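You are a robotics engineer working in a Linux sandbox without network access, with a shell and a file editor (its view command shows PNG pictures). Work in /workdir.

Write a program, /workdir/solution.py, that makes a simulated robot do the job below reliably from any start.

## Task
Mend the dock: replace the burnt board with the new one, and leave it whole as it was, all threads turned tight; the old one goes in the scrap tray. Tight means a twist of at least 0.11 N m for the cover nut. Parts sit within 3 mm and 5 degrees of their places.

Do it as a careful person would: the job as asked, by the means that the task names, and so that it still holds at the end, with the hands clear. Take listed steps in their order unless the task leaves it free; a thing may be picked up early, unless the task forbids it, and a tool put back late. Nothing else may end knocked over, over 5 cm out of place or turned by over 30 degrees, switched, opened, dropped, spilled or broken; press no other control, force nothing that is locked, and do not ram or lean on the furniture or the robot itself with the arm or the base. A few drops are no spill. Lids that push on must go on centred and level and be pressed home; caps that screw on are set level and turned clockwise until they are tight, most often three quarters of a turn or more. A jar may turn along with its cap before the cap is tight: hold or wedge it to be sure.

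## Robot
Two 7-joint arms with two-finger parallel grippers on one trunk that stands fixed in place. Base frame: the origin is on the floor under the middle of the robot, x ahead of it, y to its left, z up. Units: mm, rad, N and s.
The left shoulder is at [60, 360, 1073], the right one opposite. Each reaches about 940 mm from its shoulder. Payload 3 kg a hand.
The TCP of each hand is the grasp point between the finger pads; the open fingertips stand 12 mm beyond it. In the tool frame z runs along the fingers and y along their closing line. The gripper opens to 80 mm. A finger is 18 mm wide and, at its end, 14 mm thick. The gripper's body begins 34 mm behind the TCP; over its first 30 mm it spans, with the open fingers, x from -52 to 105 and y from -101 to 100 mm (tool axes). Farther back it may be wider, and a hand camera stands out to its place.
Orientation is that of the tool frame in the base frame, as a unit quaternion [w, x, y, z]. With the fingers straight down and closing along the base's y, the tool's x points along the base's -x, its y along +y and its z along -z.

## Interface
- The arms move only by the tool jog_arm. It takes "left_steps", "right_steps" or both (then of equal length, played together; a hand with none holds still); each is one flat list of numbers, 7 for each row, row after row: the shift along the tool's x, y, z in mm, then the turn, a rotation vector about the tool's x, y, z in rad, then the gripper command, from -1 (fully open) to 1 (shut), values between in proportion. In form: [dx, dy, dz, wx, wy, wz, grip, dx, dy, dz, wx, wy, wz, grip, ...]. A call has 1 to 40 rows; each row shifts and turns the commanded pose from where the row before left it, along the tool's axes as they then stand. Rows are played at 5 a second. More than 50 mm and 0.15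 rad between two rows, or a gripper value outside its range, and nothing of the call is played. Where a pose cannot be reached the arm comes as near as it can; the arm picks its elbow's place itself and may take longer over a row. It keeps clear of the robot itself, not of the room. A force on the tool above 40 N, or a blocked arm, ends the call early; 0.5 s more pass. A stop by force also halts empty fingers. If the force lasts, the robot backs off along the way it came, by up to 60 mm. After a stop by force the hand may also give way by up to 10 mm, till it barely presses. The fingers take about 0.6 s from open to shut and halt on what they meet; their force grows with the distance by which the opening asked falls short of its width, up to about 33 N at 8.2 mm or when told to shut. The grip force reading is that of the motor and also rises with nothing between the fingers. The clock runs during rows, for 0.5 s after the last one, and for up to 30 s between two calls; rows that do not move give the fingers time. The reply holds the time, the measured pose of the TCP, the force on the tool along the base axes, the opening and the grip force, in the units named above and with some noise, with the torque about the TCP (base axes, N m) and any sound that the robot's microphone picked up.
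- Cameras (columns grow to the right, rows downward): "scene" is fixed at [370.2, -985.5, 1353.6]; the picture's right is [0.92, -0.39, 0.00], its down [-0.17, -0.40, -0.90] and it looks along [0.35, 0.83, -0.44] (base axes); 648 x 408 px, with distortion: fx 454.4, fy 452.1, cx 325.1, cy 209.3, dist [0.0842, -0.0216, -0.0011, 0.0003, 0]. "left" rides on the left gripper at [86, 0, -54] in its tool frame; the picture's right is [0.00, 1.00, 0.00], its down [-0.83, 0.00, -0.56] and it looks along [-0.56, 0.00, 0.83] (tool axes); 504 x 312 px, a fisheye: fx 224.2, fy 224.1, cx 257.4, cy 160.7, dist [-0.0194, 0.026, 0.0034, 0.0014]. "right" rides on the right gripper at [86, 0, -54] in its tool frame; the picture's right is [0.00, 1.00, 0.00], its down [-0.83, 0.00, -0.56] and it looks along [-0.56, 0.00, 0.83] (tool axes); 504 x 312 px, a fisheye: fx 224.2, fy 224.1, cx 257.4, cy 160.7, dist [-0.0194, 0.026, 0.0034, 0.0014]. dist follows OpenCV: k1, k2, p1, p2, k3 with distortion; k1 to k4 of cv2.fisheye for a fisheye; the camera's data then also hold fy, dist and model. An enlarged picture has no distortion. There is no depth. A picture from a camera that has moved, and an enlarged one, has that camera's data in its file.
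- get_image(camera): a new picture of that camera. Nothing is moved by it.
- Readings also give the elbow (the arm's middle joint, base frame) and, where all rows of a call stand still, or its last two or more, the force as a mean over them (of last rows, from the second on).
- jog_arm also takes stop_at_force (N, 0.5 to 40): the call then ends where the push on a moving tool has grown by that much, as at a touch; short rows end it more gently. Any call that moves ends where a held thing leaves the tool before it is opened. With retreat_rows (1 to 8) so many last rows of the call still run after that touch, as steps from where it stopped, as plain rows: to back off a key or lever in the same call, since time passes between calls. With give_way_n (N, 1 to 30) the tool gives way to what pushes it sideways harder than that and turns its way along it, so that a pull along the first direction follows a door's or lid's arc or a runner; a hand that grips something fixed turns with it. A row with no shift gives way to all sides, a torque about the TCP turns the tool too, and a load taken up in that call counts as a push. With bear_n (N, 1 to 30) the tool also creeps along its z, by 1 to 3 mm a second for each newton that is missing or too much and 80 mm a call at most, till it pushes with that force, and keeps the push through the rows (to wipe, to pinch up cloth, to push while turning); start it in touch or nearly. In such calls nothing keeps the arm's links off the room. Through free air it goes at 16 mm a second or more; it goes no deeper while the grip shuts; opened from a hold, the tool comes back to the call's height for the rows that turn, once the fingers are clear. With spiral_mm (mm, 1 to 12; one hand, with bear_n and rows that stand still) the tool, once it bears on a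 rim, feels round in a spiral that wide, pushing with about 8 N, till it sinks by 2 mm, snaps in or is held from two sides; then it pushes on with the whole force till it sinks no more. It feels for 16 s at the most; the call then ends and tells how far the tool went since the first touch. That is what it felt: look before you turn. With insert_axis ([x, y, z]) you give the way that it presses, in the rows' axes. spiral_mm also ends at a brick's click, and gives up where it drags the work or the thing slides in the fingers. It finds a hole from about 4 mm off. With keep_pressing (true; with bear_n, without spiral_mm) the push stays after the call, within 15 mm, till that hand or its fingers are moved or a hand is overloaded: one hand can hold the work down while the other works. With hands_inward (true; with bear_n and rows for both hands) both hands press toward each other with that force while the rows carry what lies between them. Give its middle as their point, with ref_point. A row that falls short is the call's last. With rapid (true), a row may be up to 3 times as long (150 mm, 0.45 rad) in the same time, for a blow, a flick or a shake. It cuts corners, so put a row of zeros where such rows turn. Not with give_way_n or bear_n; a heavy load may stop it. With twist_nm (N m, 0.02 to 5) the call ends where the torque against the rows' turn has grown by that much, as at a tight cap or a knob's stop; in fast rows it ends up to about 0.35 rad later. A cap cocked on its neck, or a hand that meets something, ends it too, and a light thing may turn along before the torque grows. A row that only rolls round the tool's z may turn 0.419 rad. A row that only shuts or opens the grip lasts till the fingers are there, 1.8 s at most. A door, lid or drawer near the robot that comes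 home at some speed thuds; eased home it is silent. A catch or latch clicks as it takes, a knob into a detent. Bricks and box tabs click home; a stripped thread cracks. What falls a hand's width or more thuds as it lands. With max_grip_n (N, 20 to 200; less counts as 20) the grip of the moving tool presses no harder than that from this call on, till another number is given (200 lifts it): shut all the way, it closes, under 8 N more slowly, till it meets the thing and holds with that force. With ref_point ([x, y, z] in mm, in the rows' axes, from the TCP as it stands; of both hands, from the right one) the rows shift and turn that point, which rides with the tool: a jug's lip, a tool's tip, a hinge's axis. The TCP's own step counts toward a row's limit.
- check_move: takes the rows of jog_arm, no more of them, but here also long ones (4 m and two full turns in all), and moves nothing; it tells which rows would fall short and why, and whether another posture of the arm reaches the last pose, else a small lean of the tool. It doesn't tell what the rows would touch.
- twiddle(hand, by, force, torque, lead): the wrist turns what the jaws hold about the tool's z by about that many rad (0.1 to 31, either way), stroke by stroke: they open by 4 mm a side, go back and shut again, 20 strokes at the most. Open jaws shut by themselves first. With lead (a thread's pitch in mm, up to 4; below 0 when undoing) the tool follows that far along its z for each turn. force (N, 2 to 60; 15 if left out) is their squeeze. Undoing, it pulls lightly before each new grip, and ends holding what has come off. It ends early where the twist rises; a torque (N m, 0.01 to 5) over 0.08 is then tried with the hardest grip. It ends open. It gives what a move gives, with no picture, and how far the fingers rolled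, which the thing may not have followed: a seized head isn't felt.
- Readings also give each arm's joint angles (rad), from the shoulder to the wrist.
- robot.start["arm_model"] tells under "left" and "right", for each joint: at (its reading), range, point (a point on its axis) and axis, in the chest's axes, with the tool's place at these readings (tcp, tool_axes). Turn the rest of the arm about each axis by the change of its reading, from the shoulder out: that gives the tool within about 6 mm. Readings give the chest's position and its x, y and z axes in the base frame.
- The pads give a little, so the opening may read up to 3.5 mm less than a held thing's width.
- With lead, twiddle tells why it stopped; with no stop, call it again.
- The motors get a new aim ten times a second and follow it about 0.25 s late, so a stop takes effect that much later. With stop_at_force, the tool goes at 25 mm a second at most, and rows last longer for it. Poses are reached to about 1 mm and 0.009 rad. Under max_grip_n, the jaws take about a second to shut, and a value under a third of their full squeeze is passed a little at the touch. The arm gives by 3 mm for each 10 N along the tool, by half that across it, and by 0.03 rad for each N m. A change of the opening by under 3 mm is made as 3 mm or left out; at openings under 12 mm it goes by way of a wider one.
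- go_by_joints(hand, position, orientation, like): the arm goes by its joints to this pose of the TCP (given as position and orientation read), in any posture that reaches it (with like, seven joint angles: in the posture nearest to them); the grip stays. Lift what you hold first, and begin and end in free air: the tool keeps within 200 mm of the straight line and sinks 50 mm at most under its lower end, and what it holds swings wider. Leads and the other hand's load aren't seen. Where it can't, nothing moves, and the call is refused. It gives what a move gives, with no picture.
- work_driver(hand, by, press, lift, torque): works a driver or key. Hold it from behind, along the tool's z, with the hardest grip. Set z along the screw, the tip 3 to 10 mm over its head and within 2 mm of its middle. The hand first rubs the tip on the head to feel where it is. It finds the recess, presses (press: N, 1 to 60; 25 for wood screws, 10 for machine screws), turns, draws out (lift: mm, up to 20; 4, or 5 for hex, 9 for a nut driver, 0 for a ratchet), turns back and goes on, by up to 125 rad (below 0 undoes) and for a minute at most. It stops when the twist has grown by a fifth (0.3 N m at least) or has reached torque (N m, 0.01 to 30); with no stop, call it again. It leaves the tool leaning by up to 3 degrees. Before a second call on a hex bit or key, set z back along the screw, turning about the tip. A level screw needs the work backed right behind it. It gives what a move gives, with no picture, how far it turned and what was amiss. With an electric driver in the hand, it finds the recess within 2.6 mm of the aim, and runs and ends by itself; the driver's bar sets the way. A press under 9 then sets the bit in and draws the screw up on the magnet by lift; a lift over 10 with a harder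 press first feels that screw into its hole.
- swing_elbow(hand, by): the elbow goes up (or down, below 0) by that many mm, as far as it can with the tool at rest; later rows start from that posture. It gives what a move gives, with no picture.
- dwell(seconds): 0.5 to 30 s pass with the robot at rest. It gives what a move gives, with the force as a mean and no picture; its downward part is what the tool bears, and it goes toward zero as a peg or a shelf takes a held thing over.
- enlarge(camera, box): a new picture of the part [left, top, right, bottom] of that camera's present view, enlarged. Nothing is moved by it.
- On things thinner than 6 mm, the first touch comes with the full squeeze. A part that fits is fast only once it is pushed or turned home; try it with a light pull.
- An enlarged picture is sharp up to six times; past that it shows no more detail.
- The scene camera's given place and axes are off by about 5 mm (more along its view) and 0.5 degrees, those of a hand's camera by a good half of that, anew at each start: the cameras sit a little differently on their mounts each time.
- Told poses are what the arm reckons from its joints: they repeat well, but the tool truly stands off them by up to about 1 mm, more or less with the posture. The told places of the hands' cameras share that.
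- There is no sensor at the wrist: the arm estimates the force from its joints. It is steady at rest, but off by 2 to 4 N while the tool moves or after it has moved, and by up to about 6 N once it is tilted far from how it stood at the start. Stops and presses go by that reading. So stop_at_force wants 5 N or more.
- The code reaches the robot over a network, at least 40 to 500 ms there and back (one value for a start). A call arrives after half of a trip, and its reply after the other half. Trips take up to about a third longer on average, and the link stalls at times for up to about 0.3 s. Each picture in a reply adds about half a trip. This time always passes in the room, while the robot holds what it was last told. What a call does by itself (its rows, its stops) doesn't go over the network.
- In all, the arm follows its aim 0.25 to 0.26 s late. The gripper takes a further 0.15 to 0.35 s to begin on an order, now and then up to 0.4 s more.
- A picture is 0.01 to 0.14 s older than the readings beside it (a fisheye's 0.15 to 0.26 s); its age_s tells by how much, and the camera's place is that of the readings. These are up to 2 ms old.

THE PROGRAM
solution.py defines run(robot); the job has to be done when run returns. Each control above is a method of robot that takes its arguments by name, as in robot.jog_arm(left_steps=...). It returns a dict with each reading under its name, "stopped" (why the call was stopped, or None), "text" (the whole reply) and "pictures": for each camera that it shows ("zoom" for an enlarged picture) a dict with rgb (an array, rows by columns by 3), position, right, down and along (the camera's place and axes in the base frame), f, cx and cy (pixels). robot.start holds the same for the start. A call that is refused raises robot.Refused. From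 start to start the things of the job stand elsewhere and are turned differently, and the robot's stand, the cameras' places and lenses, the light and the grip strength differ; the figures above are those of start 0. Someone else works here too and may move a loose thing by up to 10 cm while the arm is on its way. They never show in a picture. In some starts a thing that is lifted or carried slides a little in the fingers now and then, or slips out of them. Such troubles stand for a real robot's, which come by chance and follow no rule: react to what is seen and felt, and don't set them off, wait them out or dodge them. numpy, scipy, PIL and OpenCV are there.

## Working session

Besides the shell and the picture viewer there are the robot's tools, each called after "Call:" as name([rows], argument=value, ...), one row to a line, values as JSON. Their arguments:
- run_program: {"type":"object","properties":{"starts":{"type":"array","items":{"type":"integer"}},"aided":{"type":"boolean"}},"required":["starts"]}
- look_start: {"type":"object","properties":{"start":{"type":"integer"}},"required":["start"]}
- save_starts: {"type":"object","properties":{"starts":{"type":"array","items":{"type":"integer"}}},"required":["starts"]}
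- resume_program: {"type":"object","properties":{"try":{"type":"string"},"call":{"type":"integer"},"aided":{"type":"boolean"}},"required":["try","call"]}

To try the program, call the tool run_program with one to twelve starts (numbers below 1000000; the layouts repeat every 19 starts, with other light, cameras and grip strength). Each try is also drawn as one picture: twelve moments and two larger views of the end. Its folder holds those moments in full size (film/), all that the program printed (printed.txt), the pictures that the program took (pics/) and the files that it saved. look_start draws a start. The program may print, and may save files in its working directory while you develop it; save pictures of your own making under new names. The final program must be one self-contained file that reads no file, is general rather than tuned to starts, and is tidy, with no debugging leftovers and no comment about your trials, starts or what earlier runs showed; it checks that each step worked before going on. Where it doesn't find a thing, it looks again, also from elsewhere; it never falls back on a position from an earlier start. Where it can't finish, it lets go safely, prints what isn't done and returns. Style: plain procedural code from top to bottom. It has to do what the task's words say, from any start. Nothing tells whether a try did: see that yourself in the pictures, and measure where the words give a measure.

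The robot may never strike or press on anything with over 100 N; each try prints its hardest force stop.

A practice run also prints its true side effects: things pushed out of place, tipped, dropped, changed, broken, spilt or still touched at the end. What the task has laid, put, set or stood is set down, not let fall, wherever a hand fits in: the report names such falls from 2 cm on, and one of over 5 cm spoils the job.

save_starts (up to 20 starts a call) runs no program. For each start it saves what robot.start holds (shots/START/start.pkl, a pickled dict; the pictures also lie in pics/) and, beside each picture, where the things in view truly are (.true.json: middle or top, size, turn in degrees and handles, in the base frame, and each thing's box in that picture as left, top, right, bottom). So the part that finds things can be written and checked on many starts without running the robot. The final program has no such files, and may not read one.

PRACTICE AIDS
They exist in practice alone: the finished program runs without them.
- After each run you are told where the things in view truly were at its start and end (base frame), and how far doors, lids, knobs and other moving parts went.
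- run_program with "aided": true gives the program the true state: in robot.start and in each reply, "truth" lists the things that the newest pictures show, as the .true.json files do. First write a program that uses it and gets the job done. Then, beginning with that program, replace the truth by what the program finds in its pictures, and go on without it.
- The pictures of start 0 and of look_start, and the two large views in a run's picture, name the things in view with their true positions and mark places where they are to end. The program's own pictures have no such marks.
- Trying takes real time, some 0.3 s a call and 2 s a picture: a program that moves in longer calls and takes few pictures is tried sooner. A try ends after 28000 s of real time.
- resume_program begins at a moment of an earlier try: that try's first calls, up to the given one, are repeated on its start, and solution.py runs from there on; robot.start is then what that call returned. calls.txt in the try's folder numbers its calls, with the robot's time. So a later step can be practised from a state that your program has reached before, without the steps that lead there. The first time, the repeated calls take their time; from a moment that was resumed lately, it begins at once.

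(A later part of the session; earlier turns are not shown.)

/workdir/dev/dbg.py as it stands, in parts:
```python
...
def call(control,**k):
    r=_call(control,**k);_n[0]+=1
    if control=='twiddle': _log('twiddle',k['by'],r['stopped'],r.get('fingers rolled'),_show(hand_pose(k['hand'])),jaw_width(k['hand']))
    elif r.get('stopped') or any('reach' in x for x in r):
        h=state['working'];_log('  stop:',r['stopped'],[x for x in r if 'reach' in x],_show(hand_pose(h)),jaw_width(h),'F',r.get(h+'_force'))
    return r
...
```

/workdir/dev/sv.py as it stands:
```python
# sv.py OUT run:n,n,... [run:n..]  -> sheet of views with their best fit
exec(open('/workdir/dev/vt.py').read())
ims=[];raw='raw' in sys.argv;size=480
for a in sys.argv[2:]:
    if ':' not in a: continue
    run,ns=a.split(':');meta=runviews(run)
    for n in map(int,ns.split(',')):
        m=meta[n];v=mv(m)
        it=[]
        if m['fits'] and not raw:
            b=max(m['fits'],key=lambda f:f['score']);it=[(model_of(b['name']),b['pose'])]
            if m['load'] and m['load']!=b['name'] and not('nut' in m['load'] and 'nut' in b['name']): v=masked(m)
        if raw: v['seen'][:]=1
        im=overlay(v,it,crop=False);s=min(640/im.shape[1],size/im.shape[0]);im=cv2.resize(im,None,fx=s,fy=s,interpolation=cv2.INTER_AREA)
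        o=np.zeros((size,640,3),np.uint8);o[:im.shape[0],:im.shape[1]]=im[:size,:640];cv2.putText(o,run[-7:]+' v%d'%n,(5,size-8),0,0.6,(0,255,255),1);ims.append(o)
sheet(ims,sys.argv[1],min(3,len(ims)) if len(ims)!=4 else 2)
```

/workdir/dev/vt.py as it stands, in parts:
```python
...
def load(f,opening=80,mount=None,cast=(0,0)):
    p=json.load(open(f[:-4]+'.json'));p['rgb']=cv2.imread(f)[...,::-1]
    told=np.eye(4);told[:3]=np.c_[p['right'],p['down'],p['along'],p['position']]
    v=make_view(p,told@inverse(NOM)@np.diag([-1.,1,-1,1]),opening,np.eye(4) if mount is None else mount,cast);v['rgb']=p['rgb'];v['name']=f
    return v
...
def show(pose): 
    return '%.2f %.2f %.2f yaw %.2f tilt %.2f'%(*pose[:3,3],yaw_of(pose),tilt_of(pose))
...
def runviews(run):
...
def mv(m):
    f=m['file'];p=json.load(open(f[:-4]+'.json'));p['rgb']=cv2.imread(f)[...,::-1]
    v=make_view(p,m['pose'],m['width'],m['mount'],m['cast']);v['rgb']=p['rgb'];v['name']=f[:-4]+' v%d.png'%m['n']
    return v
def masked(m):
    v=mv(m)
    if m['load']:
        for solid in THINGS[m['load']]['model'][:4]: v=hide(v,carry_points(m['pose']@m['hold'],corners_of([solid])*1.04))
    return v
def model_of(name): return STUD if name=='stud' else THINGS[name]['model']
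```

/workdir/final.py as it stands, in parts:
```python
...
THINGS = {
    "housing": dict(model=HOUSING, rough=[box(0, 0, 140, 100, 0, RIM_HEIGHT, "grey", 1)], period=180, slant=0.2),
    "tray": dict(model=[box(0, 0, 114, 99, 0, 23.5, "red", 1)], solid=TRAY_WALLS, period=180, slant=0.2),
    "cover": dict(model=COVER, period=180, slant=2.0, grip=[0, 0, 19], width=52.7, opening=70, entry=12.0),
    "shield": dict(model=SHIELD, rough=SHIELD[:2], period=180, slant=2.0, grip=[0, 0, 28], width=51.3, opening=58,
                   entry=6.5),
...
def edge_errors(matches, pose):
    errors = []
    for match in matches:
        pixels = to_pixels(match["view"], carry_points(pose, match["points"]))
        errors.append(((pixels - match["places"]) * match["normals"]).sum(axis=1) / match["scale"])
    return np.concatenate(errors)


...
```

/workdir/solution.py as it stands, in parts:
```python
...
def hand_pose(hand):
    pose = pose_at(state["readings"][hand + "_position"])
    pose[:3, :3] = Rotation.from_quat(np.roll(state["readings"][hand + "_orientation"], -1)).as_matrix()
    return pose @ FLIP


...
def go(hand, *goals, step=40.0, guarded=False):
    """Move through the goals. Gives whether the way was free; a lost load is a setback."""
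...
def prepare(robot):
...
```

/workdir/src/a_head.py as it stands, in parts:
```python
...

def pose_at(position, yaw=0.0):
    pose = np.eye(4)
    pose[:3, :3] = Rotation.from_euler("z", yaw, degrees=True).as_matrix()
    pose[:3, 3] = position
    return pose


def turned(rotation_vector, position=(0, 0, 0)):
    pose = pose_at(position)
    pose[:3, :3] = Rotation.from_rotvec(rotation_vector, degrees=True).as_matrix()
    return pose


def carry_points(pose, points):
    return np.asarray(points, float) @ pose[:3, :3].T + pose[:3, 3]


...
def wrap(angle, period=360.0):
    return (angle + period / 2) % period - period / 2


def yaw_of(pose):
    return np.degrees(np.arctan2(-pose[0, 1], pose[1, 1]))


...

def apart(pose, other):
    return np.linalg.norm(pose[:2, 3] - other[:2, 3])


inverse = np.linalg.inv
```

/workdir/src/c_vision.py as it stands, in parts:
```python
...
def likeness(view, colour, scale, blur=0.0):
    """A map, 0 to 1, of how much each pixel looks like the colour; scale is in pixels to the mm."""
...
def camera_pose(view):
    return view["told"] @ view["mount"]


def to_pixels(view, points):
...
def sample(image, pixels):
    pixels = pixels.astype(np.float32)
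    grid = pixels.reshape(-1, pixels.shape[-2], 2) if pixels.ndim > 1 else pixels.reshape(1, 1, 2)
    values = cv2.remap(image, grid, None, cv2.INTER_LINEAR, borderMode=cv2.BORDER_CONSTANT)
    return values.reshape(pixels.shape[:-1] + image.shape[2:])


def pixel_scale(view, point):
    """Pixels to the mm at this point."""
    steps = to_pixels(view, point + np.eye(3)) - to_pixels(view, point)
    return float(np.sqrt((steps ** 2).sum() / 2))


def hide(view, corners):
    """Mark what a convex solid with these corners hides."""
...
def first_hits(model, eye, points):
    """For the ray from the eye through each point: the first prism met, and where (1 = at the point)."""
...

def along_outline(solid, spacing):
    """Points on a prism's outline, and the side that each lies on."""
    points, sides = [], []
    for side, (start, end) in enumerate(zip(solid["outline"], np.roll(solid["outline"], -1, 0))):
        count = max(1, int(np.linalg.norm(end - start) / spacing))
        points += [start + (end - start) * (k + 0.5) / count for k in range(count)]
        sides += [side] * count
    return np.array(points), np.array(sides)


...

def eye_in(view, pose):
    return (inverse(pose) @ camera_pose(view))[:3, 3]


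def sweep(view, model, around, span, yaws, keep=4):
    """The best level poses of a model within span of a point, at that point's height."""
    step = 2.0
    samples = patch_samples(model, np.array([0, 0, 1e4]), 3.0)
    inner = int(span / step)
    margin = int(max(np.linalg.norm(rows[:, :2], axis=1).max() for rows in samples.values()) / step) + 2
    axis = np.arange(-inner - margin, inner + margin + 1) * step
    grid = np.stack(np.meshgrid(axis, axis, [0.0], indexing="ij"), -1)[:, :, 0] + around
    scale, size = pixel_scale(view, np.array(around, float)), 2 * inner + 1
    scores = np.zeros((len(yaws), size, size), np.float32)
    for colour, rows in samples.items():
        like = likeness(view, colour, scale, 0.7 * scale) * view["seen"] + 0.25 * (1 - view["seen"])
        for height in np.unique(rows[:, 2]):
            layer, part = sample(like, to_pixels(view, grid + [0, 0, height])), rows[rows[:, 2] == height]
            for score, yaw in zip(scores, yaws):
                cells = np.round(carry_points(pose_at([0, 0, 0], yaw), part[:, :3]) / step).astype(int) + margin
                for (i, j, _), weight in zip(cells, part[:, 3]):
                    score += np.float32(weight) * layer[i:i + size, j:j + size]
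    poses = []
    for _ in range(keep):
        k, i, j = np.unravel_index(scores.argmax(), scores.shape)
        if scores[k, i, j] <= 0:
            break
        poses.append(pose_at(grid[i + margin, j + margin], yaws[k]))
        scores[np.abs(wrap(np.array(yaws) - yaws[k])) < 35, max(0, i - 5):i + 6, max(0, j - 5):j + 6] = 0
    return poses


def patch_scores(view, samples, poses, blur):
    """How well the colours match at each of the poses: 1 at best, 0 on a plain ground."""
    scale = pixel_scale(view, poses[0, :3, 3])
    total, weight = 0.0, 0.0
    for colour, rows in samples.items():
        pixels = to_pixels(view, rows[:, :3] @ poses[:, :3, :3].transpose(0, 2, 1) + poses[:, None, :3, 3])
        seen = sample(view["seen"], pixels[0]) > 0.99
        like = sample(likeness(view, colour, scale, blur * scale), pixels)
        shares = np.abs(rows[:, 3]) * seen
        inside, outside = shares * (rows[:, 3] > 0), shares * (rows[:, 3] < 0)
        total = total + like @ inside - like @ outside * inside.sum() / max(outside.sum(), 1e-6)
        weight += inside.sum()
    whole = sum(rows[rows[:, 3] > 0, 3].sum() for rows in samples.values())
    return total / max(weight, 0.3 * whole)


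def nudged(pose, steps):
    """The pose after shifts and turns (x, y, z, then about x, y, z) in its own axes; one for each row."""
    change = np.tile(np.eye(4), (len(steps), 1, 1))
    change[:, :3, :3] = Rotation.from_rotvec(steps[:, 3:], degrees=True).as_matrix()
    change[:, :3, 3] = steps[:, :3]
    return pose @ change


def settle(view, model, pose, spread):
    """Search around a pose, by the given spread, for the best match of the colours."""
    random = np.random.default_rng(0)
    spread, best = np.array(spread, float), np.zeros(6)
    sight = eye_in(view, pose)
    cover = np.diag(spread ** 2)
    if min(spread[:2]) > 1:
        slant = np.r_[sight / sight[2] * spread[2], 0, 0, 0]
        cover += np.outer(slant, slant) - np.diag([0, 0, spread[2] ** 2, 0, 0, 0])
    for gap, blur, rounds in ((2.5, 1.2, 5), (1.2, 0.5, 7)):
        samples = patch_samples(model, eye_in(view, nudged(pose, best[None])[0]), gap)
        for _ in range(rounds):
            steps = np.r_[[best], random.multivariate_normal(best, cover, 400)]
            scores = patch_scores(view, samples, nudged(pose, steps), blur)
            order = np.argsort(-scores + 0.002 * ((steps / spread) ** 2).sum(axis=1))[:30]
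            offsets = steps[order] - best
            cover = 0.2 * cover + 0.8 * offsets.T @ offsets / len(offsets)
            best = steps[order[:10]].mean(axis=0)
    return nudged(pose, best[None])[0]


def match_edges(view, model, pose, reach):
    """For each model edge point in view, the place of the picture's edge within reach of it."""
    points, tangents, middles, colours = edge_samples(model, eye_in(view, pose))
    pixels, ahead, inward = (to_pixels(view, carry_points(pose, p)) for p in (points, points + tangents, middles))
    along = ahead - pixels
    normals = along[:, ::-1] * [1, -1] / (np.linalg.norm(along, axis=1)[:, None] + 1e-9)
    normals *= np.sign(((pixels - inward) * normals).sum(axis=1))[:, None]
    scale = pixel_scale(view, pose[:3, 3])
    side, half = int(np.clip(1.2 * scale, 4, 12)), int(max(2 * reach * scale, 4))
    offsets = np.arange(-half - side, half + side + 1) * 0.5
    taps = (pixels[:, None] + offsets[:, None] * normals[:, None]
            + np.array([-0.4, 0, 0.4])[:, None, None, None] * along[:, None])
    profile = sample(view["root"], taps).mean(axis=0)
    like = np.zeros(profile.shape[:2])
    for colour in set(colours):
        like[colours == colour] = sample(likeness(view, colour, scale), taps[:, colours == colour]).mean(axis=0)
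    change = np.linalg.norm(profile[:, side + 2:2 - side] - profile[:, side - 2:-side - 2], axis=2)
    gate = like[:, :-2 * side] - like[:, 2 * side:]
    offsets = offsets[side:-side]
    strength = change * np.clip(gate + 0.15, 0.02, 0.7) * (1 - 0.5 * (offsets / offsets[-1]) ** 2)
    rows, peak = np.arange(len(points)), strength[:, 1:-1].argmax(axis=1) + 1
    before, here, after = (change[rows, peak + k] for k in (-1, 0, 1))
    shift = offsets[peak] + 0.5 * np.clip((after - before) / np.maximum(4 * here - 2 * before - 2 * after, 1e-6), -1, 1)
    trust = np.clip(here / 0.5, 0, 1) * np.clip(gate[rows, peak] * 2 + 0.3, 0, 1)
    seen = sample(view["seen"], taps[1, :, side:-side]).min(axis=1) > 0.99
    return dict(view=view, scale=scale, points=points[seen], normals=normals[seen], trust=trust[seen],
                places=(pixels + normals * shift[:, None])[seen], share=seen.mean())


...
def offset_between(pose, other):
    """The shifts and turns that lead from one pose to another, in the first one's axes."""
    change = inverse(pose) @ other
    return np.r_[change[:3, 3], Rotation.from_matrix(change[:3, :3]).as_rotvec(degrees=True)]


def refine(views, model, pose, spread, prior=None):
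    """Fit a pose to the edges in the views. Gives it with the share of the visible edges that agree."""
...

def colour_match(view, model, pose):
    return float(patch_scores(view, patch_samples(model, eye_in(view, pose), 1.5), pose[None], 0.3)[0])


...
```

```bash
cd /workdir && cp -r src dev/src_v1 && cat > src/b_models.py <<'EOF'


# ---------------------------------------------------------------- part models
# A model is a list of convex solids in the part's own frame, z = 0 at its foot.
# A solid with a colour is looked for in the pictures; its weight tells how much it counts.

def prism(outline, low, high, colour, weight):
    """A solid: its corners, its faces as planes, and points on its edges with the two faces that meet there."""
    count = len(outline)
    corners = np.array([[*point, z] for z in (low, high) for point in outline], float)
    normals = unit(np.cross(np.roll(corners[:count], -1, 0) - corners[:count], [0, 0, 1]))
    planes = np.r_[np.c_[normals, (normals * corners[:count]).sum(axis=1)], [[0, 0, 1, high + 0.03], [0, 0, -1, -low]]]
    pairs = [(k, (k + 1) % count) for k in range(count)]
    edges = [(a, b, a, count + 1) for a, b in pairs] + [(count + a, count + b, a, count) for a, b in pairs]
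    edges += [(b, count + b, a, b) for a, b in pairs if high - low > 2]
    rows = []
    for start, end, *faces in edges:
        way = corners[end] - corners[start]
        steps = max(1, int(np.linalg.norm(way) / 2.5))
        rows += [[*(corners[start] + way * (k + 0.5) / steps), *unit(way), *faces] for k in range(steps)]
    rows = np.array(rows)
    return dict(corners=corners, planes=planes, points=rows[:, :3], tangents=rows[:, 3:6], faces=rows[:, 6:].astype(int),
                colour=colour, weight=weight)


def box(x, y, length, width, low, high, colour=None, weight=0.0):
    corners = np.array([[1, 1], [-1, 1], [-1, -1], [1, -1]]) * [length / 2, width / 2] + [x, y]
    return prism(corners, low, high, colour, weight)


def disc(x, y, diameter, low, high, colour=None, weight=0.0):
    count = int(np.clip(diameter * 2, 6, 24))
    angles = np.arange(count) * 2 * np.pi / count
    radius = diameter / 2 / np.cos(np.pi / count)
    return prism(np.c_[x + radius * np.cos(angles), y + radius * np.sin(angles)], low, high, colour, weight)


def moved(model, pose):
    return [dict(solid, corners=carry_points(pose, solid["corners"]), points=carry_points(pose, solid["points"]),
                 tangents=solid["tangents"] @ pose[:3, :3].T,
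                 planes=(solid["planes"] * [1, 1, 1, -1]) @ inverse(pose) * [1, 1, 1, -1]) for solid in model]


def corners_of(model):
    return np.concatenate([solid["corners"] for solid in model])


def board_model(transformer, capacitors):
    return ([box(0, 0, 60, 42, 0, 1.6, "pcb", 2),
             box(-3, 0, 19.8, 19.8, 1.6, 15.4, transformer, 2),
             box(-3, 0, 20.3, 6.7, 1.6, 15.8, "no " + transformer, 0.5),
             box(-23, -6, 8.8, 18, 1.6, 8.2, "white", 1.5)]
            + [disc(19, y, 7.6, 1.6, 11.9, capacitors, 0.5) for y in (-12, -2)]
            + [disc(x, 16, 4, 1.6, 1.6, "no pcb", 0.1) for x in (-25, 25)])


def can_model(length, width, height):
    return [box(0, 0, length, width, 0, height - 0.1), box(0, 0, length, width, height, height, "grey", 1)]


STUD_X, HOLE_PITCH, THREAD_PITCH, MAT_THICKNESS = 56.0, 7.92, 0.8, 8.0
RIM_HEIGHT, COVER_TOP, STUD_TOP = 35.0, 39.0, 47.0

NUT = [disc(0, 0, 18, 2.5, 11, "black", 1), disc(0, 0, 13, 0, 2.5), disc(0, 0, 5.6, 11, 11, "dark", 0.1)]
FALLEN_NUT = [NUT[0], disc(0, 0, 13, 0, 2.5, "black", 0.3), NUT[2], disc(0, 0, 5.6, -0.05, -0.05, "dark", 0.1)]
STUD = [disc(0, 0, 5, 0, 7.2, "light", 1), disc(0, 0, 3.1, 7.2, 8, "light", 0.2)]
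COVER = ([box(0, 0, 140, 100, 0, 4, "cover", 3)]
         + [box(0, y, 55, 12, 4, 22) for y in (-20.5, 20.5)]
         + [box(x, 0, 3.2, 8.2, 4, 4.5, "gold", 0.25) for x in (-12, -4, 4, 12)])
HOLES = np.array([[HOLE_PITCH * i, HOLE_PITCH * j, 27.05] for j in range(-2, 3) for i in range(-3, 4)])
SHIELD = can_model(69.2, 51.4, 27) + [disc(x, y, 1.9, z, z, "dark", 0.04) for x, y, z in HOLES]
WALLS = [(0, 48.5, 134, 3), (0, -48.5, 134, 3), (68.5, 0, 3, 94), (-68.5, 0, 3, 94)]
POSTS = [disc(x, 0, size, 0, top) for x in (-STUD_X, STUD_X) for size, top in ((12, RIM_HEIGHT), (5, STUD_TOP))]
HOUSING_WALLS = [box(*wall, 0, RIM_HEIGHT - 0.1) for wall in WALLS] + POSTS
HOUSING = HOUSING_WALLS + [box(*wall, RIM_HEIGHT, RIM_HEIGHT, "light", 0.5) for wall in WALLS]
TRAY_WALLS = [box(*wall, 0, 24) for wall in ((0, 47.5, 115, 5), (0, -47.5, 115, 5), (55, 0, 5, 100), (-55, 0, 5, 100))]
TRAY_FLOOR = np.array([52.0, 45.0, 4.0])


def shape(model, period, slant, rough=None, solid=None, floor=0.0, doubt=0.0, **handling):
    """One way in which a thing can lie.

    model: what is fitted; rough: what is searched for from afar; solid: what the hand keeps clear of;
    period: the turn after which it looks the same, 0 if round; slant: how far from level it is looked for;
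    floor: the height that the fingertips stay above; doubt: what is taken off its score against the other ways.
    Handling: grip, the grasp point; jaws, for each way to close on it the turn, the width and the opening;
    entry, its way down into its seat; tipping, the grasp point and the hand's last lean for turning it over.
    """
    solid = solid or model[:4]
    return dict(handling, model=model, period=period, slant=slant, rough=rough or model, floor=floor, doubt=doubt,
                corners=corners_of(solid), points=np.concatenate([part["points"] for part in solid]), solid=solid)


def board_shapes(transformer, capacitors):
    model = board_model(transformer, capacitors)
    return [shape(model, 360, 5.0, solid=model[:6], floor=1.6, grip=[-3, 0, 17.5], jaws=[(0, 19.5, 31)], entry=7.0),
            shape([box(0, 0, 42, 60, 14, 15.6, "pcb", 1), box(0, 0, 20, 20, 0, 14)], 180, 5.0, doubt=0.25,
                  grip=[0, 0, 19], jaws=[(0, 59.5, 72), (90, 41.5, 52)], tipping=([-12, 0, 18], 80))]


def fallen_shield(length, width, height, jaws, tipping):
    return shape(can_model(length, width, height), 180, 2.0, doubt=0.25, grip=[0, 0, height - 1],
                 jaws=jaws, tipping=([0, 0, height - 4], tipping))


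NUT_SHAPES = [shape(NUT, 0, 0.1, solid=NUT[:2], grip=[0, 0, 13.5], jaws=[(0, 16.6, 30)], entry=3.0),
              shape(moved(FALLEN_NUT, turned([0, 180, 0], [0, 0, 11])), 0, 0.1, doubt=0.02,
                    grip=[0, 0, 13], jaws=[(0, 16.6, 30)], tipping=([0, 0, 15.7], 50)),
              shape(moved(FALLEN_NUT, turned([0, -90, 0], [6.75, 0, 9])), 360, 0.5, doubt=0.02,
                    grip=[0, 0, 14], jaws=[(0, 17, 30), (90, 10.5, 24)], tipping=([-4, 0, 15.7], 50))]

# By thing: how it lies the right way up, then how else it may lie after a fall.
SHAPES = {
    "housing": [shape(HOUSING, 180, 0.2, [box(0, 0, 140, 100, 0, RIM_HEIGHT, "grey", 1)], HOUSING_WALLS)],
    "tray": [shape([box(0, 0, 114, 99, 0, 23.5, "red", 1)], 180, 0.2, solid=TRAY_WALLS)],
    "cover": [shape(COVER, 180, 2.0, solid=COVER[:3], floor=4.0, grip=[0, 0, 19], jaws=[(0, 52.7, 70)], entry=12.0)],
    "shield": [shape(SHIELD, 180, 2.0, SHIELD[:2], SHIELD[:1], grip=[0, 0, 28], entry=6.5,
                     jaws=[(0, 51.3, 58), (0, 51.3, 54.5), (90, 69, 78)]),
               fallen_shield(51.4, 69.2, 27, [(0, 69, 79), (90, 51.3, 58)], 56),
               fallen_shield(27, 69.2, 51.4, [(0, 69, 79), (90, 26.8, 36)], 50),
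               fallen_shield(27, 51.4, 69.2, [(0, 51.3, 64), (90, 26.8, 36)], 50)],
    "burnt board": board_shapes("brown", "black"),
    "new board": board_shapes("yellow", "blue"),
    "left nut": NUT_SHAPES,
    "right nut": NUT_SHAPES,
}
EOF
python3 - <<'EOF'
import re
s=open('/workdir/src/a_head.py').read()
s=s.replace('''def pose_at(position, yaw=0.0):''','''def unit(vectors):
    return vectors / (np.linalg.norm(vectors, axis=-1, keepdims=True) + 1e-9)


def pose_at(position, yaw=0.0):''')
s=s.replace('''def apart(pose, other):''','''def levelled(pose):
    return pose_at(pose[:3, 3], yaw_of(pose))


def apart(pose, other):''')
open('/workdir/src/a_head.py','w').write(s)

s=open('/workdir/src/c_vision.py').read()
a=s.index('def along_outline(');b=s.index('def eye_in(')
s=s[:a]+'''def colours_at(model, eye, points):
    return np.array([str(solid["colour"]) for solid in model] + ["None"])[first_hits(model, eye, points)[0]]


def silhouettes(model, eye, most):
    """Points on the coloured solids' outlines: place, tangent, way out, way in to the middle, and which solid."""
    rows = []
    for index, solid in enumerate(model):
        if solid["weight"]:
            facing = (solid["planes"][:, :3] @ eye > solid["planes"][:, 3])[solid["faces"]]
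            on = np.flatnonzero(facing[:, 0] != facing[:, 1])
            on = on[::len(on) // most + 1]
            rows.append(np.c_[solid["points"][on], solid["tangents"][on],
                              solid["points"][on] - solid["corners"].mean(axis=0), np.full(len(on), index)])
    points, tangents, spokes, owners = np.split(np.concatenate(rows), [3, 6, 9], axis=1)
    outward = unit(np.cross(tangents, points - eye))
    depths = (spokes * outward).sum(axis=1, keepdims=True)
    return points, tangents, outward * np.sign(depths), np.abs(depths), owners[:, 0].astype(int)


def patch_samples(model, eye, gap):
    """By colour: points that should show it (weight over 0) and points around that should not."""
    points, _, outward, depths, owners = silhouettes(model, eye, 50)
    deep = (depths[:, 0] > 7) & (np.arange(len(points)) % 2 == 0)
    inner = np.r_[points - outward * np.minimum(gap, depths), (points - outward * depths / 2)[deep]]
    colours, weights = (np.array([solid[key] for solid in model]) for key in ("colour", "weight"))
    rows = []
    for points, owners, sign in ((inner, np.r_[owners, owners[deep]], 1), (points + outward * gap, owners, -1)):
        keep = (colours_at(model, eye, points) == colours[owners]) == (sign > 0)
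        points, owners = points[keep], owners[keep]
        rows.append(np.c_[points, sign * weights[owners] / np.bincount(owners, minlength=1)[owners], owners])
    rows = np.concatenate(rows)
    colours = colours[rows[:, 4].astype(int)]
    return {colour: rows[colours == colour, :4] for colour in dict.fromkeys(colours)}


def edge_samples(model, eye):
    """Visible points where a solid's colour ends: place, tangent, way out and colour."""
    points, tangents, outward, _, owners = silhouettes(model, eye, 500)
    colours = np.array([str(solid["colour"]) for solid in model])[owners]
    visible = first_hits(model, eye, points)[1] > 1 - 0.6 / np.linalg.norm(points - eye, axis=1)
    visible &= colours_at(model, eye, points + 0.5 * outward) != colours
    return points[visible], tangents[visible], outward[visible], colours[visible]


'''+s[b:]
a=s.index('def sweep(');b=s.index('def patch_scores(')
s=s[:a]+'''def sweep(views, model, around, span, yaws, keep):
    """The best level poses of a model within span of a point, at that point's height."""
    step = 2.0
    samples = patch_samples(model, np.array([0, 0, 1e4]), 3.0)
    inner = int(span / step)
    margin = int(max(np.linalg.norm(rows[:, :2], axis=1).max() for rows in samples.values()) / step) + 2
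    axis = np.arange(-inner - margin, inner + margin + 1) * step
    grid = np.stack(np.meshgrid(axis, axis, [0.0], indexing="ij"), -1)[:, :, 0] + around
    scales, size = [pixel_scale(view, np.array(around, float)) for view in views], 2 * inner + 1
    turns = np.array([pose_at([0, 0, 0], yaw)[:2, :2].T for yaw in yaws])
    scores = np.zeros((len(yaws), size, size), np.float32)
    for colour, rows in samples.items():
        likes = [likeness(view, colour, scale, 0.7 * scale) * view["seen"] + 0.25 * (1 - view["seen"])
                 for view, scale in zip(views, scales)]
        heights = np.round(rows[:, 2] / 2) * 2
        for height in np.unique(heights):
            layer = sum(sample(like, to_pixels(view, grid + [0, 0, height])) for view, like in zip(views, likes))
            part = rows[heights == height]
            for score, cells in zip(scores, np.round(part[:, :2] @ turns / step).astype(int) + margin):
                for (i, j), weight in zip(cells, np.float32(part[:, 3])):
                    score += weight * layer[i:i + size, j:j + size]
    poses = []
    for _ in range(keep):
        k, i, j = np.unravel_index(scores.argmax(), scores.shape)
        if scores[k, i, j] <= 0:
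            break
        poses.append(pose_at(grid[i + margin, j + margin], yaws[k]))
        scores[np.abs(wrap(np.array(yaws) - yaws[k])) < 35, max(0, i - 5):i + 6, max(0, j - 5):j + 6] = 0
    return poses


'''+s[b:]
s=s.replace("return total / max(weight, 0.3 * whole)","return total / max(weight, 0.3 * whole, 1e-6)")
s=s.replace("total, weight = 0.0, 0.0\n","total, weight = np.zeros(len(poses)), 0.0\n")
a=s.index('def settle(');b=s.index('def match_edges(')
s=s[:a]+'''def settle(views, model, pose, spread):
    """Search around a pose, by the given spread, for the best match of the colours."""
    random = np.random.default_rng(0)
    spread, best = np.array(spread, float), np.zeros(6)
    cover = np.diag(spread ** 2)
    if len(views) == 1 and min(spread[:2]) > 1:
        sight = eye_in(views[0], pose)
        along = np.r_[sight / max(abs(sight[2]), 0.4 * np.linalg.norm(sight)) * spread[2], 0, 0, 0]
        cover += np.outer(along, along) - np.diag([0, 0, spread[2] ** 2, 0, 0, 0])
    for gap, blur, rounds in ((2.5, 1.2, 5), (1.2, 0.5, 7)):
        samples = [patch_samples(model, eye_in(view, nudged(pose, best[None])[0]), gap) for view in views]
        for _ in range(rounds):
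            steps = np.r_[[best], random.multivariate_normal(best, cover, 400)]
            poses = nudged(pose, steps)
            scores = np.mean([patch_scores(view, patches, poses, blur) for view, patches in zip(views, samples)], axis=0)
            order = np.argsort(-scores + 0.002 * ((steps / spread) ** 2).sum(axis=1))[:30]
            offsets = steps[order] - best
            cover = 0.2 * cover + 0.8 * offsets.T @ offsets / len(offsets)
            best = steps[order[:10]].mean(axis=0)
    return nudged(pose, best[None])[0]


'''+s[b:]
s=s.replace('''    points, tangents, middles, colours = edge_samples(model, eye_in(view, pose))
    pixels, ahead, inward = (to_pixels(view, carry_points(pose, p)) for p in (points, points + tangents, middles))
    along = ahead - pixels
    normals = along[:, ::-1] * [1, -1] / (np.linalg.norm(along, axis=1)[:, None] + 1e-9)
    normals *= np.sign(((pixels - inward) * normals).sum(axis=1))[:, None]
''','''    points, tangents, outward, colours = edge_samples(model, eye_in(view, pose))
    pixels, along, out = (to_pixels(view, carry_points(pose, points + step)) for step in (0, tangents, outward))
    along -= pixels
    normals = unit(along[:, ::-1] * [1, -1])
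    normals *= np.sign(((out - pixels) * normals).sum(axis=1))[:, None]
''')
a=s.index('def colour_match(')
s=s[:a]+'''def colour_match(views, model, pose):
    return np.mean([patch_scores(view, patch_samples(model, eye_in(view, pose), 1.5), pose[None], 0.3) for view in views])


def fit_from(views, model, guess, spread, prior=None, prior_spread=None):
    """Colours first, then edges. Gives the pose and a score: about 0.8 for the real thing, under 0.4 for others."""
    start = settle(views, model, guess, spread)
    prior = guess if prior is None else prior
    prior_spread = 2.0 * np.array(spread) if prior_spread is None else prior_spread
    hops = [(0, 0)] + [(1, 0), (-1, 0), (0, 1), (0, -1)] * (model is SHIELD)
    best = None
    for _ in range(3):
        starts = [start @ pose_at([HOLE_PITCH * i, HOLE_PITCH * j, 0]) for i, j in hops]
        choice = np.argmax([colour_match(views, model, pose) for pose in starts])
        if best is not None and choice == 0:
            break
        start, agreement = refine(views, model, starts[choice], prior_spread, prior)
        best = start, np.sqrt(agreement * max(0.0, colour_match(views, model, start)))
    return best


def poses_by_holes(views):
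    """The shield's pose from each enlarged view that shows its whole grid of holes."""
    poses = []
    for view in views:
        if view["fisheye"] is None:
            level = np.log(view["channels"][2] + 8)
            ground = cv2.morphologyEx(level, cv2.MORPH_CLOSE, np.ones((21, 21), np.uint8))
            settings = cv2.SimpleBlobDetector_Params()
            settings.minArea, settings.minDistBetweenBlobs, settings.minConvexity = 5, 4, 0.85
            found, centres = cv2.findCirclesGrid(np.uint8(255 * np.exp(level - ground)), (7, 5),
                                                 blobDetector=cv2.SimpleBlobDetector_create(settings))
            if found:
                rays = (centres.reshape(-1, 2) - view["centre"]) / view["focus"]
                _, turn, shift = cv2.solvePnP(HOLES * [1, 1, 0], rays, np.eye(3), None, flags=cv2.SOLVEPNP_IPPE)
                pose = camera_pose(view) @ turned(np.degrees(turn[:, 0]), shift[:, 0])
                poses.append(pose @ turned([180 * (pose[2, 2] < 0), 0, 0]) @ pose_at([0, 0, -HOLES[0, 2]]))
    return poses
'''
open('/workdir/src/c_vision.py','w').write(s)
s=open('/workdir/dev/vt.py').read()
s=s.replace("""        for solid in THINGS[m['load']]['model'][:4]: v=hide(v,carry_points(m['pose']@m['hold'],corners_of([solid])*1.04))""","""        for solid in SHAPES[m['load']][m.get('lshape',0)]['solid']: v=hide(v,carry_points(m['pose']@m['hold'],solid['corners']*1.04))""")
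s=s.replace("def model_of(name): return STUD if name=='stud' else THINGS[name]['model']","""def model_of(name):
    if name=='stud': return STUD
    n,_,k=name.partition('#');return SHAPES[n][int(k or 0)]['model']""")
open('/workdir/dev/vt.py','w').write(s)
EOF
cat > dev/t6.py <<'EOF'
exec(open('/workdir/dev/vt.py').read())
from multiprocessing import Pool
cv2.setNumThreads(1)
def job(a):
    run,m=a;out=[]
    b=max(m['fits'],key=lambda f:f['score'])
    if b['score']<0.45 and b['name']!='stud': return out
    v=masked(m) if m['load'] and b['name'] in('housing','tray') else mv(m)
    t=time.time();p,s=fit_from([v],model_of(b['name']),b['guess'],b['spread'],b['prior'],b['prior_spread'])
    return [(b['name'],run,m['n'],b['score'],s,offset_between(b['pose'],p),time.time()-t,m['load'],p)]
J=[(r,m) for r in ('014_start1','014_start3','014_start10','014_start15') for m in runviews(r) if m['fits']]
R=sum(Pool(os.cpu_count()).map(job,J),[])
for n in sorted(set(r[0] for r in R)):
    X=[r for r in R if r[0]==n];d=np.array([r[5] for r in X])
    print(n,len(X),'old %.2f new %.2f min %.2f'%(np.mean([r[3] for r in X]),np.mean([r[4] for r in X]),min(r[4] for r in X)),'dmed',np.median(abs(d),0),'t %.2f'%np.mean([r[6] for r in X]))
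    for r in X:
        if abs(r[5][:3]).max()>0.7 or r[4]<r[3]-0.12 or n=='stud': print('    ',r[1],r[2],'%.2f %.2f'%r[3:5],r[5],r[7],show(r[8]))
EOF
nproc; OMP_NUM_THREADS=1 OPENBLAS_NUM_THREADS=1 python3 dev/t6.py
```

```text
2
burnt board 6 old 0.79 new 0.68 min 0.63 dmed [0.01 0.   0.01 0.   0.01 0.01] t 0.21
cover 73 old 0.89 new 0.90 min 0.54 dmed [0. 0. 0. 0. 0. 0.] t 0.07
     014_start15 4 0.93 0.60 [ 7.68 -0.   -0.22 -0.26 -0.03  0.  ] None 776.59 -38.61 889.64 yaw -91.55 tilt 0.34
housing 35 old 0.83 new 0.84 min 0.47 dmed [0. 0. 0. 0. 0. 0.] t 0.10
     014_start3 48 0.71 0.69 [ 0.94 -1.39  1.49  0.37 -0.45 -0.15] new board 744.84 139.09 860.86 yaw 94.77 tilt 0.70
left nut 33 old 0.96 new 0.94 min 0.73 dmed [0.01 0.01 0.03 0.   0.   0.  ] t 0.14
     014_start10 23 0.87 0.73 [-0.05  0.    0.05  0.    0.    0.  ] None 592.71 301.42 849.83 yaw -31.43 tilt 0.02
new board 12 old 0.89 new 0.89 min 0.79 dmed [0.01 0.   0.01 0.   0.01 0.01] t 0.19
shield 13 old 0.93 new 0.94 min 0.89 dmed [0. 0. 0. 0. 0. 0.] t 0.33
stud 4 old 0.00 new 0.86 min 0.81 dmed [0.5  0.29 0.74 0.01 0.01 0.  ] t 0.11
     014_start3 68 0.00 0.81 [ 0.12  0.25  0.75 -0.01  0.   -0.  ] left nut 737.65 193.55 898.83 yaw -85.04 tilt 0.01
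     014_start3 69 0.00 0.90 [-3.17 -1.52 -0.06  0.01  0.01  0.  ] left nut 738.83 193.86 898.27 yaw -85.04 tilt 0.01
     014_start3 74 0.00 0.81 [ 0.03 -0.08  0.72 -0.01  0.01 -0.  ] left nut 737.54 193.44 898.68 yaw -84.97 tilt 0.01
     014_start3 75 0.00 0.93 [-0.89  0.33  1.03  0.    0.01 -0.  ] left nut 738.96 193.58 898.21 yaw -84.97 tilt 0.01
tray 8 old 0.83 new 0.82 min 0.71 dmed [0.08 0.86 0.46 0.23 0.17 0.09] t 0.05
     014_start3 9 0.86 0.93 [-0.94  0.93 -1.43 -0.61  0.81  0.52] None 749.62 -11.45 856.21 yaw 178.82 tilt 1.08
     014_start3 37 0.86 0.93 [-0.98  0.99 -1.52 -0.66  0.87  0.57] None 749.67 -11.29 856.29 yaw 178.87 tilt 1.14
     014_start3 41 0.81 0.78 [ 0.1   1.09  0.13 -0.34  0.2   0.16] burnt board 745.90 -10.50 858.26 yaw 178.80 tilt 1.05
     014_start10 41 0.84 0.88 [-0.04 -2.35 -0.78  0.74  0.51  0.01] burnt board 607.65 -105.54 857.46 yaw 25.99 tilt 1.88
     014_start15 9 0.82 0.80 [-0.75 -0.8  -0.96  0.07  0.14 -0.11] None 753.19 -225.40 855.54 yaw 89.56 tilt 0.60
```

```bash
cd /workdir && python3 dev/sv.py /tmp/m/a.png 014_start3:9,41,40,48 014_start10:41,23
```

```text
(no output)
```

View /tmp/m/a.png

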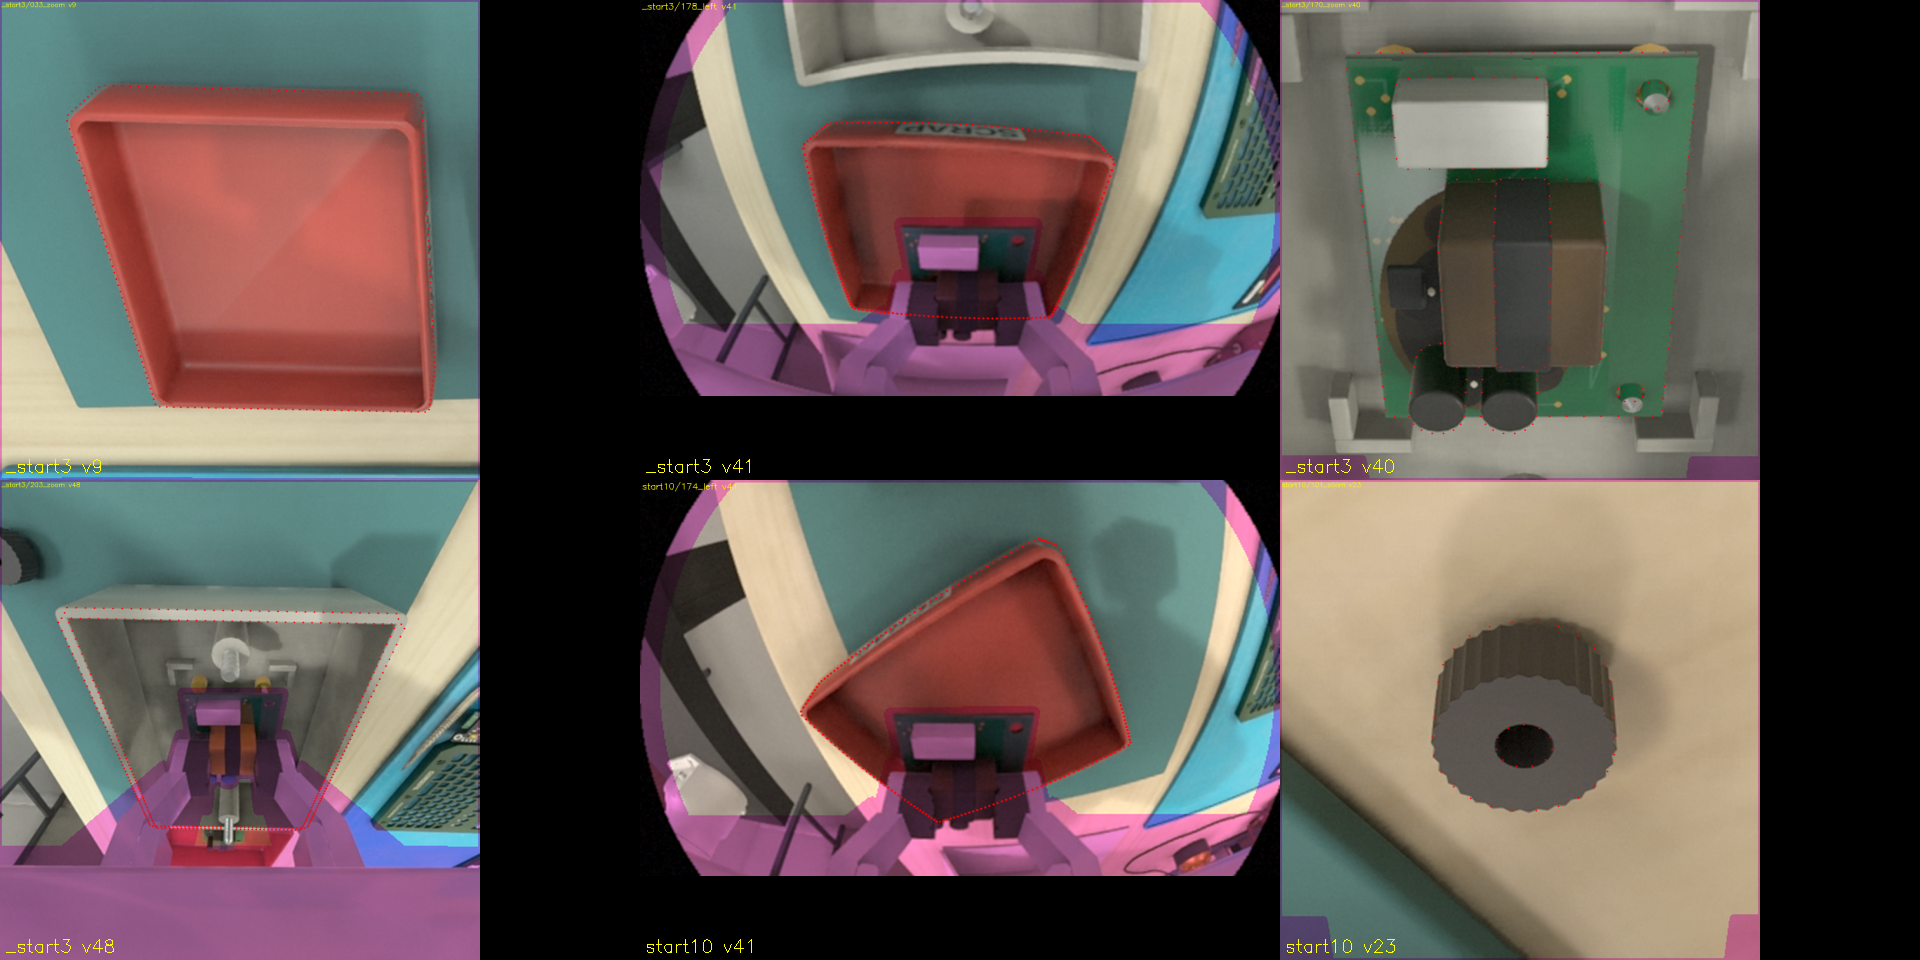

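```bash
cd /workdir && cat > dev/t7.py <<'EOF'
exec(open('/workdir/dev/vt.py').read())
for run,n,t in (('014_start3',9,(746,-9,179)),('014_start3',41,(746,-9,179)),('014_start10',9,(605,-102,-154)),('014_start10',41,(605,-102.5,-154)),('014_start15',9,(750,-223,-91)),('014_start1',9,(611,-26,-152))):
    m=runviews(run)[n];v=masked(m)
    pose=pose_at([t[0],t[1],858.8],t[2])
    mt=match_edges(v,SHAPES['tray'][0]['model'],pose,4.0);e=-edge_errors([mt],pose);p=mt['points'];o={}
    for q,ee,tr in zip(p,e,mt['trust']):
        if tr>0.5 and (q[2]<0.1 or q[2]>23.4) and (abs(q[0])<45 or abs(q[1])<38): o.setdefault(('+x' if q[0]>56.9 else '-x' if q[0]<-56.9 else '+y' if q[1]>0 else '-y')+('B' if q[2]<1 else 'T'),[]).append(ee)
    print(run,n,' '.join('%s %.1f(%d)'%(k,np.median(x),len(x)) for k,x in sorted(o.items())))
EOF
python3 dev/t7.py
```

```text
014_start3 9 +xB -2.3(29) +yT 0.8(35) -xT 1.2(29) -yB -2.0(35)
014_start3 41 +xT -0.3(29) -xT -0.4(29) -yB -2.2(13)
014_start10 9 +xB -2.3(29) +yT 0.8(35) -xT 2.2(29) -yB -1.9(14)
014_start10 41 +xT -0.4(15) +yT -0.3(12) -xT 1.6(29) -yB -3.8(35)
014_start15 9 +xT -0.4(29) +yT 0.5(35) -xB -1.4(29) -yB -1.0(11)
014_start1 9 +xT -0.8(29) +yT 0.2(35) -xT 1.7(29) -yB -1.2(16)
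```

```bash
cd /workdir && cat > dev/t8.py <<'EOF'
exec(open('/workdir/dev/vt.py').read())
for run in ('014_start3','014_start10'):
    M=[m for m in runviews(run) if m['hand']=='left']
    C=[inverse(m['pose'])@m['told'] for m in M]
    d=np.array([offset_between(C[5],c) for c in C]);p=np.array([c[:3,3] for c in C])
    print(run,p.mean(0),p.std(0),d.std(0)[3:],abs(d).max(0))
    if run=='014_start3':
        for n in (45,47,53,55,61): print(n,p[n],d[n])
import re
L=[l for r in ('014_start1','014_start3','014_start10','014_start15') for l in open(f'/workdir/runs/{r}/log.txt') if ' align ' in l]
print(''.join(l[8:].strip()+'\n' for l in L))
for s in range(19):
    T=json.load(open(glob.glob(f'/workdir/shots/{s}/pics/*scene.true.json')[0]))
    T=T['things'] if isinstance(T,dict) and 'things' in T else T
    if s==0: print(str(T)[:600])
EOF
python3 dev/t8.py
```

```text
014_start3 [-86.26  -0.29  54.62] [0.33 0.23 0.19] [0.05 0.05 0.04] [0.98 0.83 0.86 0.16 0.18 0.15]
45 [-86.2   -0.05  54.47] [ 0.43 -0.25  0.07 -0.08 -0.05  0.08]
47 [-86.08  -0.27  54.78] [ 0.21  0.02 -0.11  0.04 -0.05  0.07]
53 [-86.22  -0.21  54.4 ] [ 0.27 -0.31  0.12 -0.07  0.04 -0.01]
55 [-85.77  -0.56  54.71] [-0.07  0.24  0.11 -0.08 -0.18  0.04]
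61 [-86.09  -0.56  54.86] [-0.08  0.05 -0.19  0.01 -0.05  0.08]
014_start10 [-85.73   0.1   54.84] [0.22 0.44 0.19] [0.04 0.06 0.05] [1.3  0.88 0.45 0.13 0.16 0.14]
align 2 [-0.25 -0.07  0.26  0.24 -0.22 -0.  ]
align 1 [ 0.27 -0.13  0.2   0.   -0.11 -0.05]
align 6 [-0.79 -0.58 -0.22 -0.12 -0.11  0.07]
align 1 [ 0.13 -0.38  0.24  0.11 -0.01 -0.1 ]
align 6 [0.5  0.67 0.59 0.23 0.08 0.04]
align 6 [ 0.37  0.03  0.08  0.   -0.32 -0.46]
align 6 [ 0.32  0.21  0.24  0.13 -0.2   0.11]
align 1 [ 0.29 -0.1  -0.69  0.    0.   -0.02]
align 3 [ 0.32 -0.1   0.18  0.11 -0.35 -0.03]
align 1 [ 0.18  0.11  0.01 -0.22 -0.13 -0.11]
align 1 [-0.01 -0.11 -0.01 -0.06  0.24 -0.22]
align 1 [ 0.06 -0.02 -0.09  0.01 -0.34  0.04]
align 6 [ 0.8  -0.44 -0.02 -0.23 -0.    0.09]

[{'name': 'dock housing', 'centre': [756.0, 119.0, 881.0], 'size': [140.0, 100.0, 47.0], 'yaw': -96.0, 'tilt': 0, 'foot_top_z': [858.0, 905.0], 'box': [280, 172, 327, 201]}, {'name': 'new board', 'centre': [849.0, 306.0, 866.0], 'size': [60.0, 42.0, 16.0], 'yaw': 170.0, 'tilt': 0, 'foot_top_z': [858.0, 874.0], 'box': [300, 158, 321, 167]}, {'name': 'dock cover', 'centre': [756.0, 119.0, 904.0], 'size': [140.0, 100.0, 22.0], 'yaw': -96.0, 'tilt': 0, 'foot_top_z': [893.0, 915.0], 'box': [280, 166, 327, 190]}, {'name': 'cover nut', 'centre': [762.0, 175.0, 902.0], 'size': [18.0, 18.0, 11.0], 'yaw
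```

```bash
cd /workdir && cat > dev/x_settle.py <<'EOF'
def run(robot):
    prepare(robot)
    h='left';rng=np.random.default_rng(1)
    r=call('get_image',camera=h);print(sorted(r))
    for k in range(5):
        goal=pose_at([640+rng.uniform(-40,40),480+rng.uniform(-40,40),960+rng.uniform(-20,20)],rng.uniform(-90,30))
        go(h,goal,step=(40,12,4,12,40)[k],guarded=k==2);out=[hand_pose(h)[:3,3]-goal[:3,3]]
        for j in range(4):
            call('dwell',seconds=0.5);out.append(hand_pose(h)[:3,3]-goal[:3,3])
        print(k,' '.join(str(np.round(o,1)) for o in out))
        out=[]
        for j in range(4):
            call('jog_arm',left_steps=[0.]*6+[-1.]);out.append(hand_pose(h)[:3,3]-goal[:3,3])
        print('  z',' '.join(str(np.round(o,1)) for o in out))
def _log(*a): pass
EOF
cat dev/src_v1/[a-f]_*.py dev/dbg.py dev/x_settle.py > solution.py
cat > dev/t9.py <<'EOF'
import json,glob,numpy as np
for s in range(19):
    T={t['name']:t for f in glob.glob(f'/workdir/shots/{s}/pics/*.true.json') for t in json.load(open(f))}
    L,tr,d=T['dock leaflet'],T['scrap tray'],T['dock housing']
    a=np.radians(L['yaw']);ext=abs(np.sin(a))*L['size'][0]/2+abs(np.cos(a))*L['size'][1]/2
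    e=L['centre'][1]+ext
    print(s,L['size'],'tray-edge %.0f dock-edge %.0f'%(tr['centre'][1]-e,d['centre'][1]-e),end=' | ' if s%2==0 else '\n')
EOF
python3 dev/t9.py
```

```text
Traceback (most recent call last):
  File "/workdir/dev/t9.py", line 3, in <module>
    T={t['name']:t for f in glob.glob(f'/workdir/shots/{s}/pics/*.true.json') for t in json.load(open(f))}
       ~^^^^^^^^
TypeError: string indices must be integers, not 'str'
```

Call:
run_program(starts=[1])

```text
start 1: the program ran to its end; ended at 48 s after 46 calls; force stops 0; side effects: none; picture: runs/016_start1/film.png
truly, at the start (base frame, mm): dock housing middle [653.0, 141.0, 881.0], turned -95.0 degrees; new board middle [640.0, 360.0, 866.0], turned -21.0 degrees; dock cover middle [653.0, 141.0, 904.0], turned -95.0 degrees; cover nut middle [658.0, 197.0, 902.0], turned -95.0 degrees; cover nut middle [648.0, 85.0, 902.0], turned -95.0 degrees; scrap tray top [611.0, -26.0, 862.0], turned -152.0 degrees; foam pad middle [633.0, 287.0, 862.0], turned -90.0 degrees; scrap tray middle [611.0, -26.0, 870.0], turned -152.0 degrees; dock leaflet middle [629.0, -429.0, 983.0], turned -89.0 degrees; repair mat middle [634.0, 127.0, 854.0], turned -90.0 degrees; front panel middle [880.0, 17.0, 856.0], turned -86.0 degrees; needle file middle [781.0, 109.0, 855.0], turned -90.0 degrees
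truly, at the end (base frame, mm): dock housing middle [653.0, 141.0, 881.0], turned -95.0 degrees; new board middle [640.0, 360.0, 866.0], turned -21.0 degrees; dock cover middle [653.0, 141.0, 904.0], turned -95.0 degrees; cover nut middle [658.0, 197.0, 902.0], turned -95.0 degrees; cover nut middle [648.0, 85.0, 902.0], turned -95.0 degrees; scrap tray top [611.0, -26.0, 862.0], turned -152.0 degrees; foam pad middle [633.0, 287.0, 862.0], turned -90.0 degrees; cover glass middle [820.0, 510.0, 851.0], turned -94.0 degrees; printed spacer block middle [820.0, 350.0, 857.0], turned -85.0 degrees; audio board middle [810.0, 670.0, 853.0], turned -96.0 degrees; scrap tray middle [611.0, -26.0, 870.0], turned -152.0 degrees; sanding block middle [940.0, 490.0, 865.0], turned -86.0 degrees; repair mat middle [634.0, 127.0, 854.0], turned -90.0 degrees; steel parts dish middle [950.0, 350.0, 871.0], turned -90.0 degrees; alcohol spray middle [970.0, 620.0, 962.0], turned -90.0 degrees; dock leaflet middle [629.0, -429.0, 983.0], turned -89.0 degrees
truly, parts that move: alcohol spray trigger turns from 0 (shut) to 20 (open) degrees: -0 at the start, -0 to -0 on the way, -0 at the end
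['pictures', 'stopped', 'taken', 'text']
0 [-0.2  0.4 -0.3] [-0.   0.3  0.2] [-0.   0.4  0.1] [-0.   0.4  0.1] [-0.   0.4  0.2]
  z [-0.   0.4  0.1] [-0.   0.4  0.1] [-0.   0.4  0.1] [-0.   0.4  0.1]
1 [0.2 0.  0.7] [0.2 0.  0.6] [0.2 0.  0.6] [0.2 0.  0.6] [0.2 0.1 0.6]
  z [0.2 0.1 0.6] [0.2 0.1 0.6] [0.2 0.1 0.6] [0.2 0.1 0.6]
2 [0.3 0.1 0.9] [0.2 0.1 0.8] [0.2 0.1 0.8] [0.2 0.1 0.8] [0.2 0.1 0.8]
  z [0.2 0.1 0.8] [0.2 0.1 0.8] [0.2 0.1 0.8] [0.2 0.1 0.8]
3 [-0.4  0.3 -0.2] [-0.2  0.1 -0. ] [-0.2  0.1 -0. ] [-0.2  0.  -0. ] [-0.2  0.1 -0. ]
  z [-0.2  0.  -0. ] [-0.2  0.1 -0. ] [-0.2  0.1 -0. ] [-0.2  0.  -0. ]
4 [-0.5  0.2 -0.1] [-0.5  0.2 -0.2] [-0.5  0.2 -0.1] [-0.5  0.2 -0.1] [-0.5  0.2 -0.1]
  z [-0.5  0.2 -0.1] [-0.5  0.2 -0.1] [-0.5  0.2 -0.1] [-0.5  0.2 -0.1]
```

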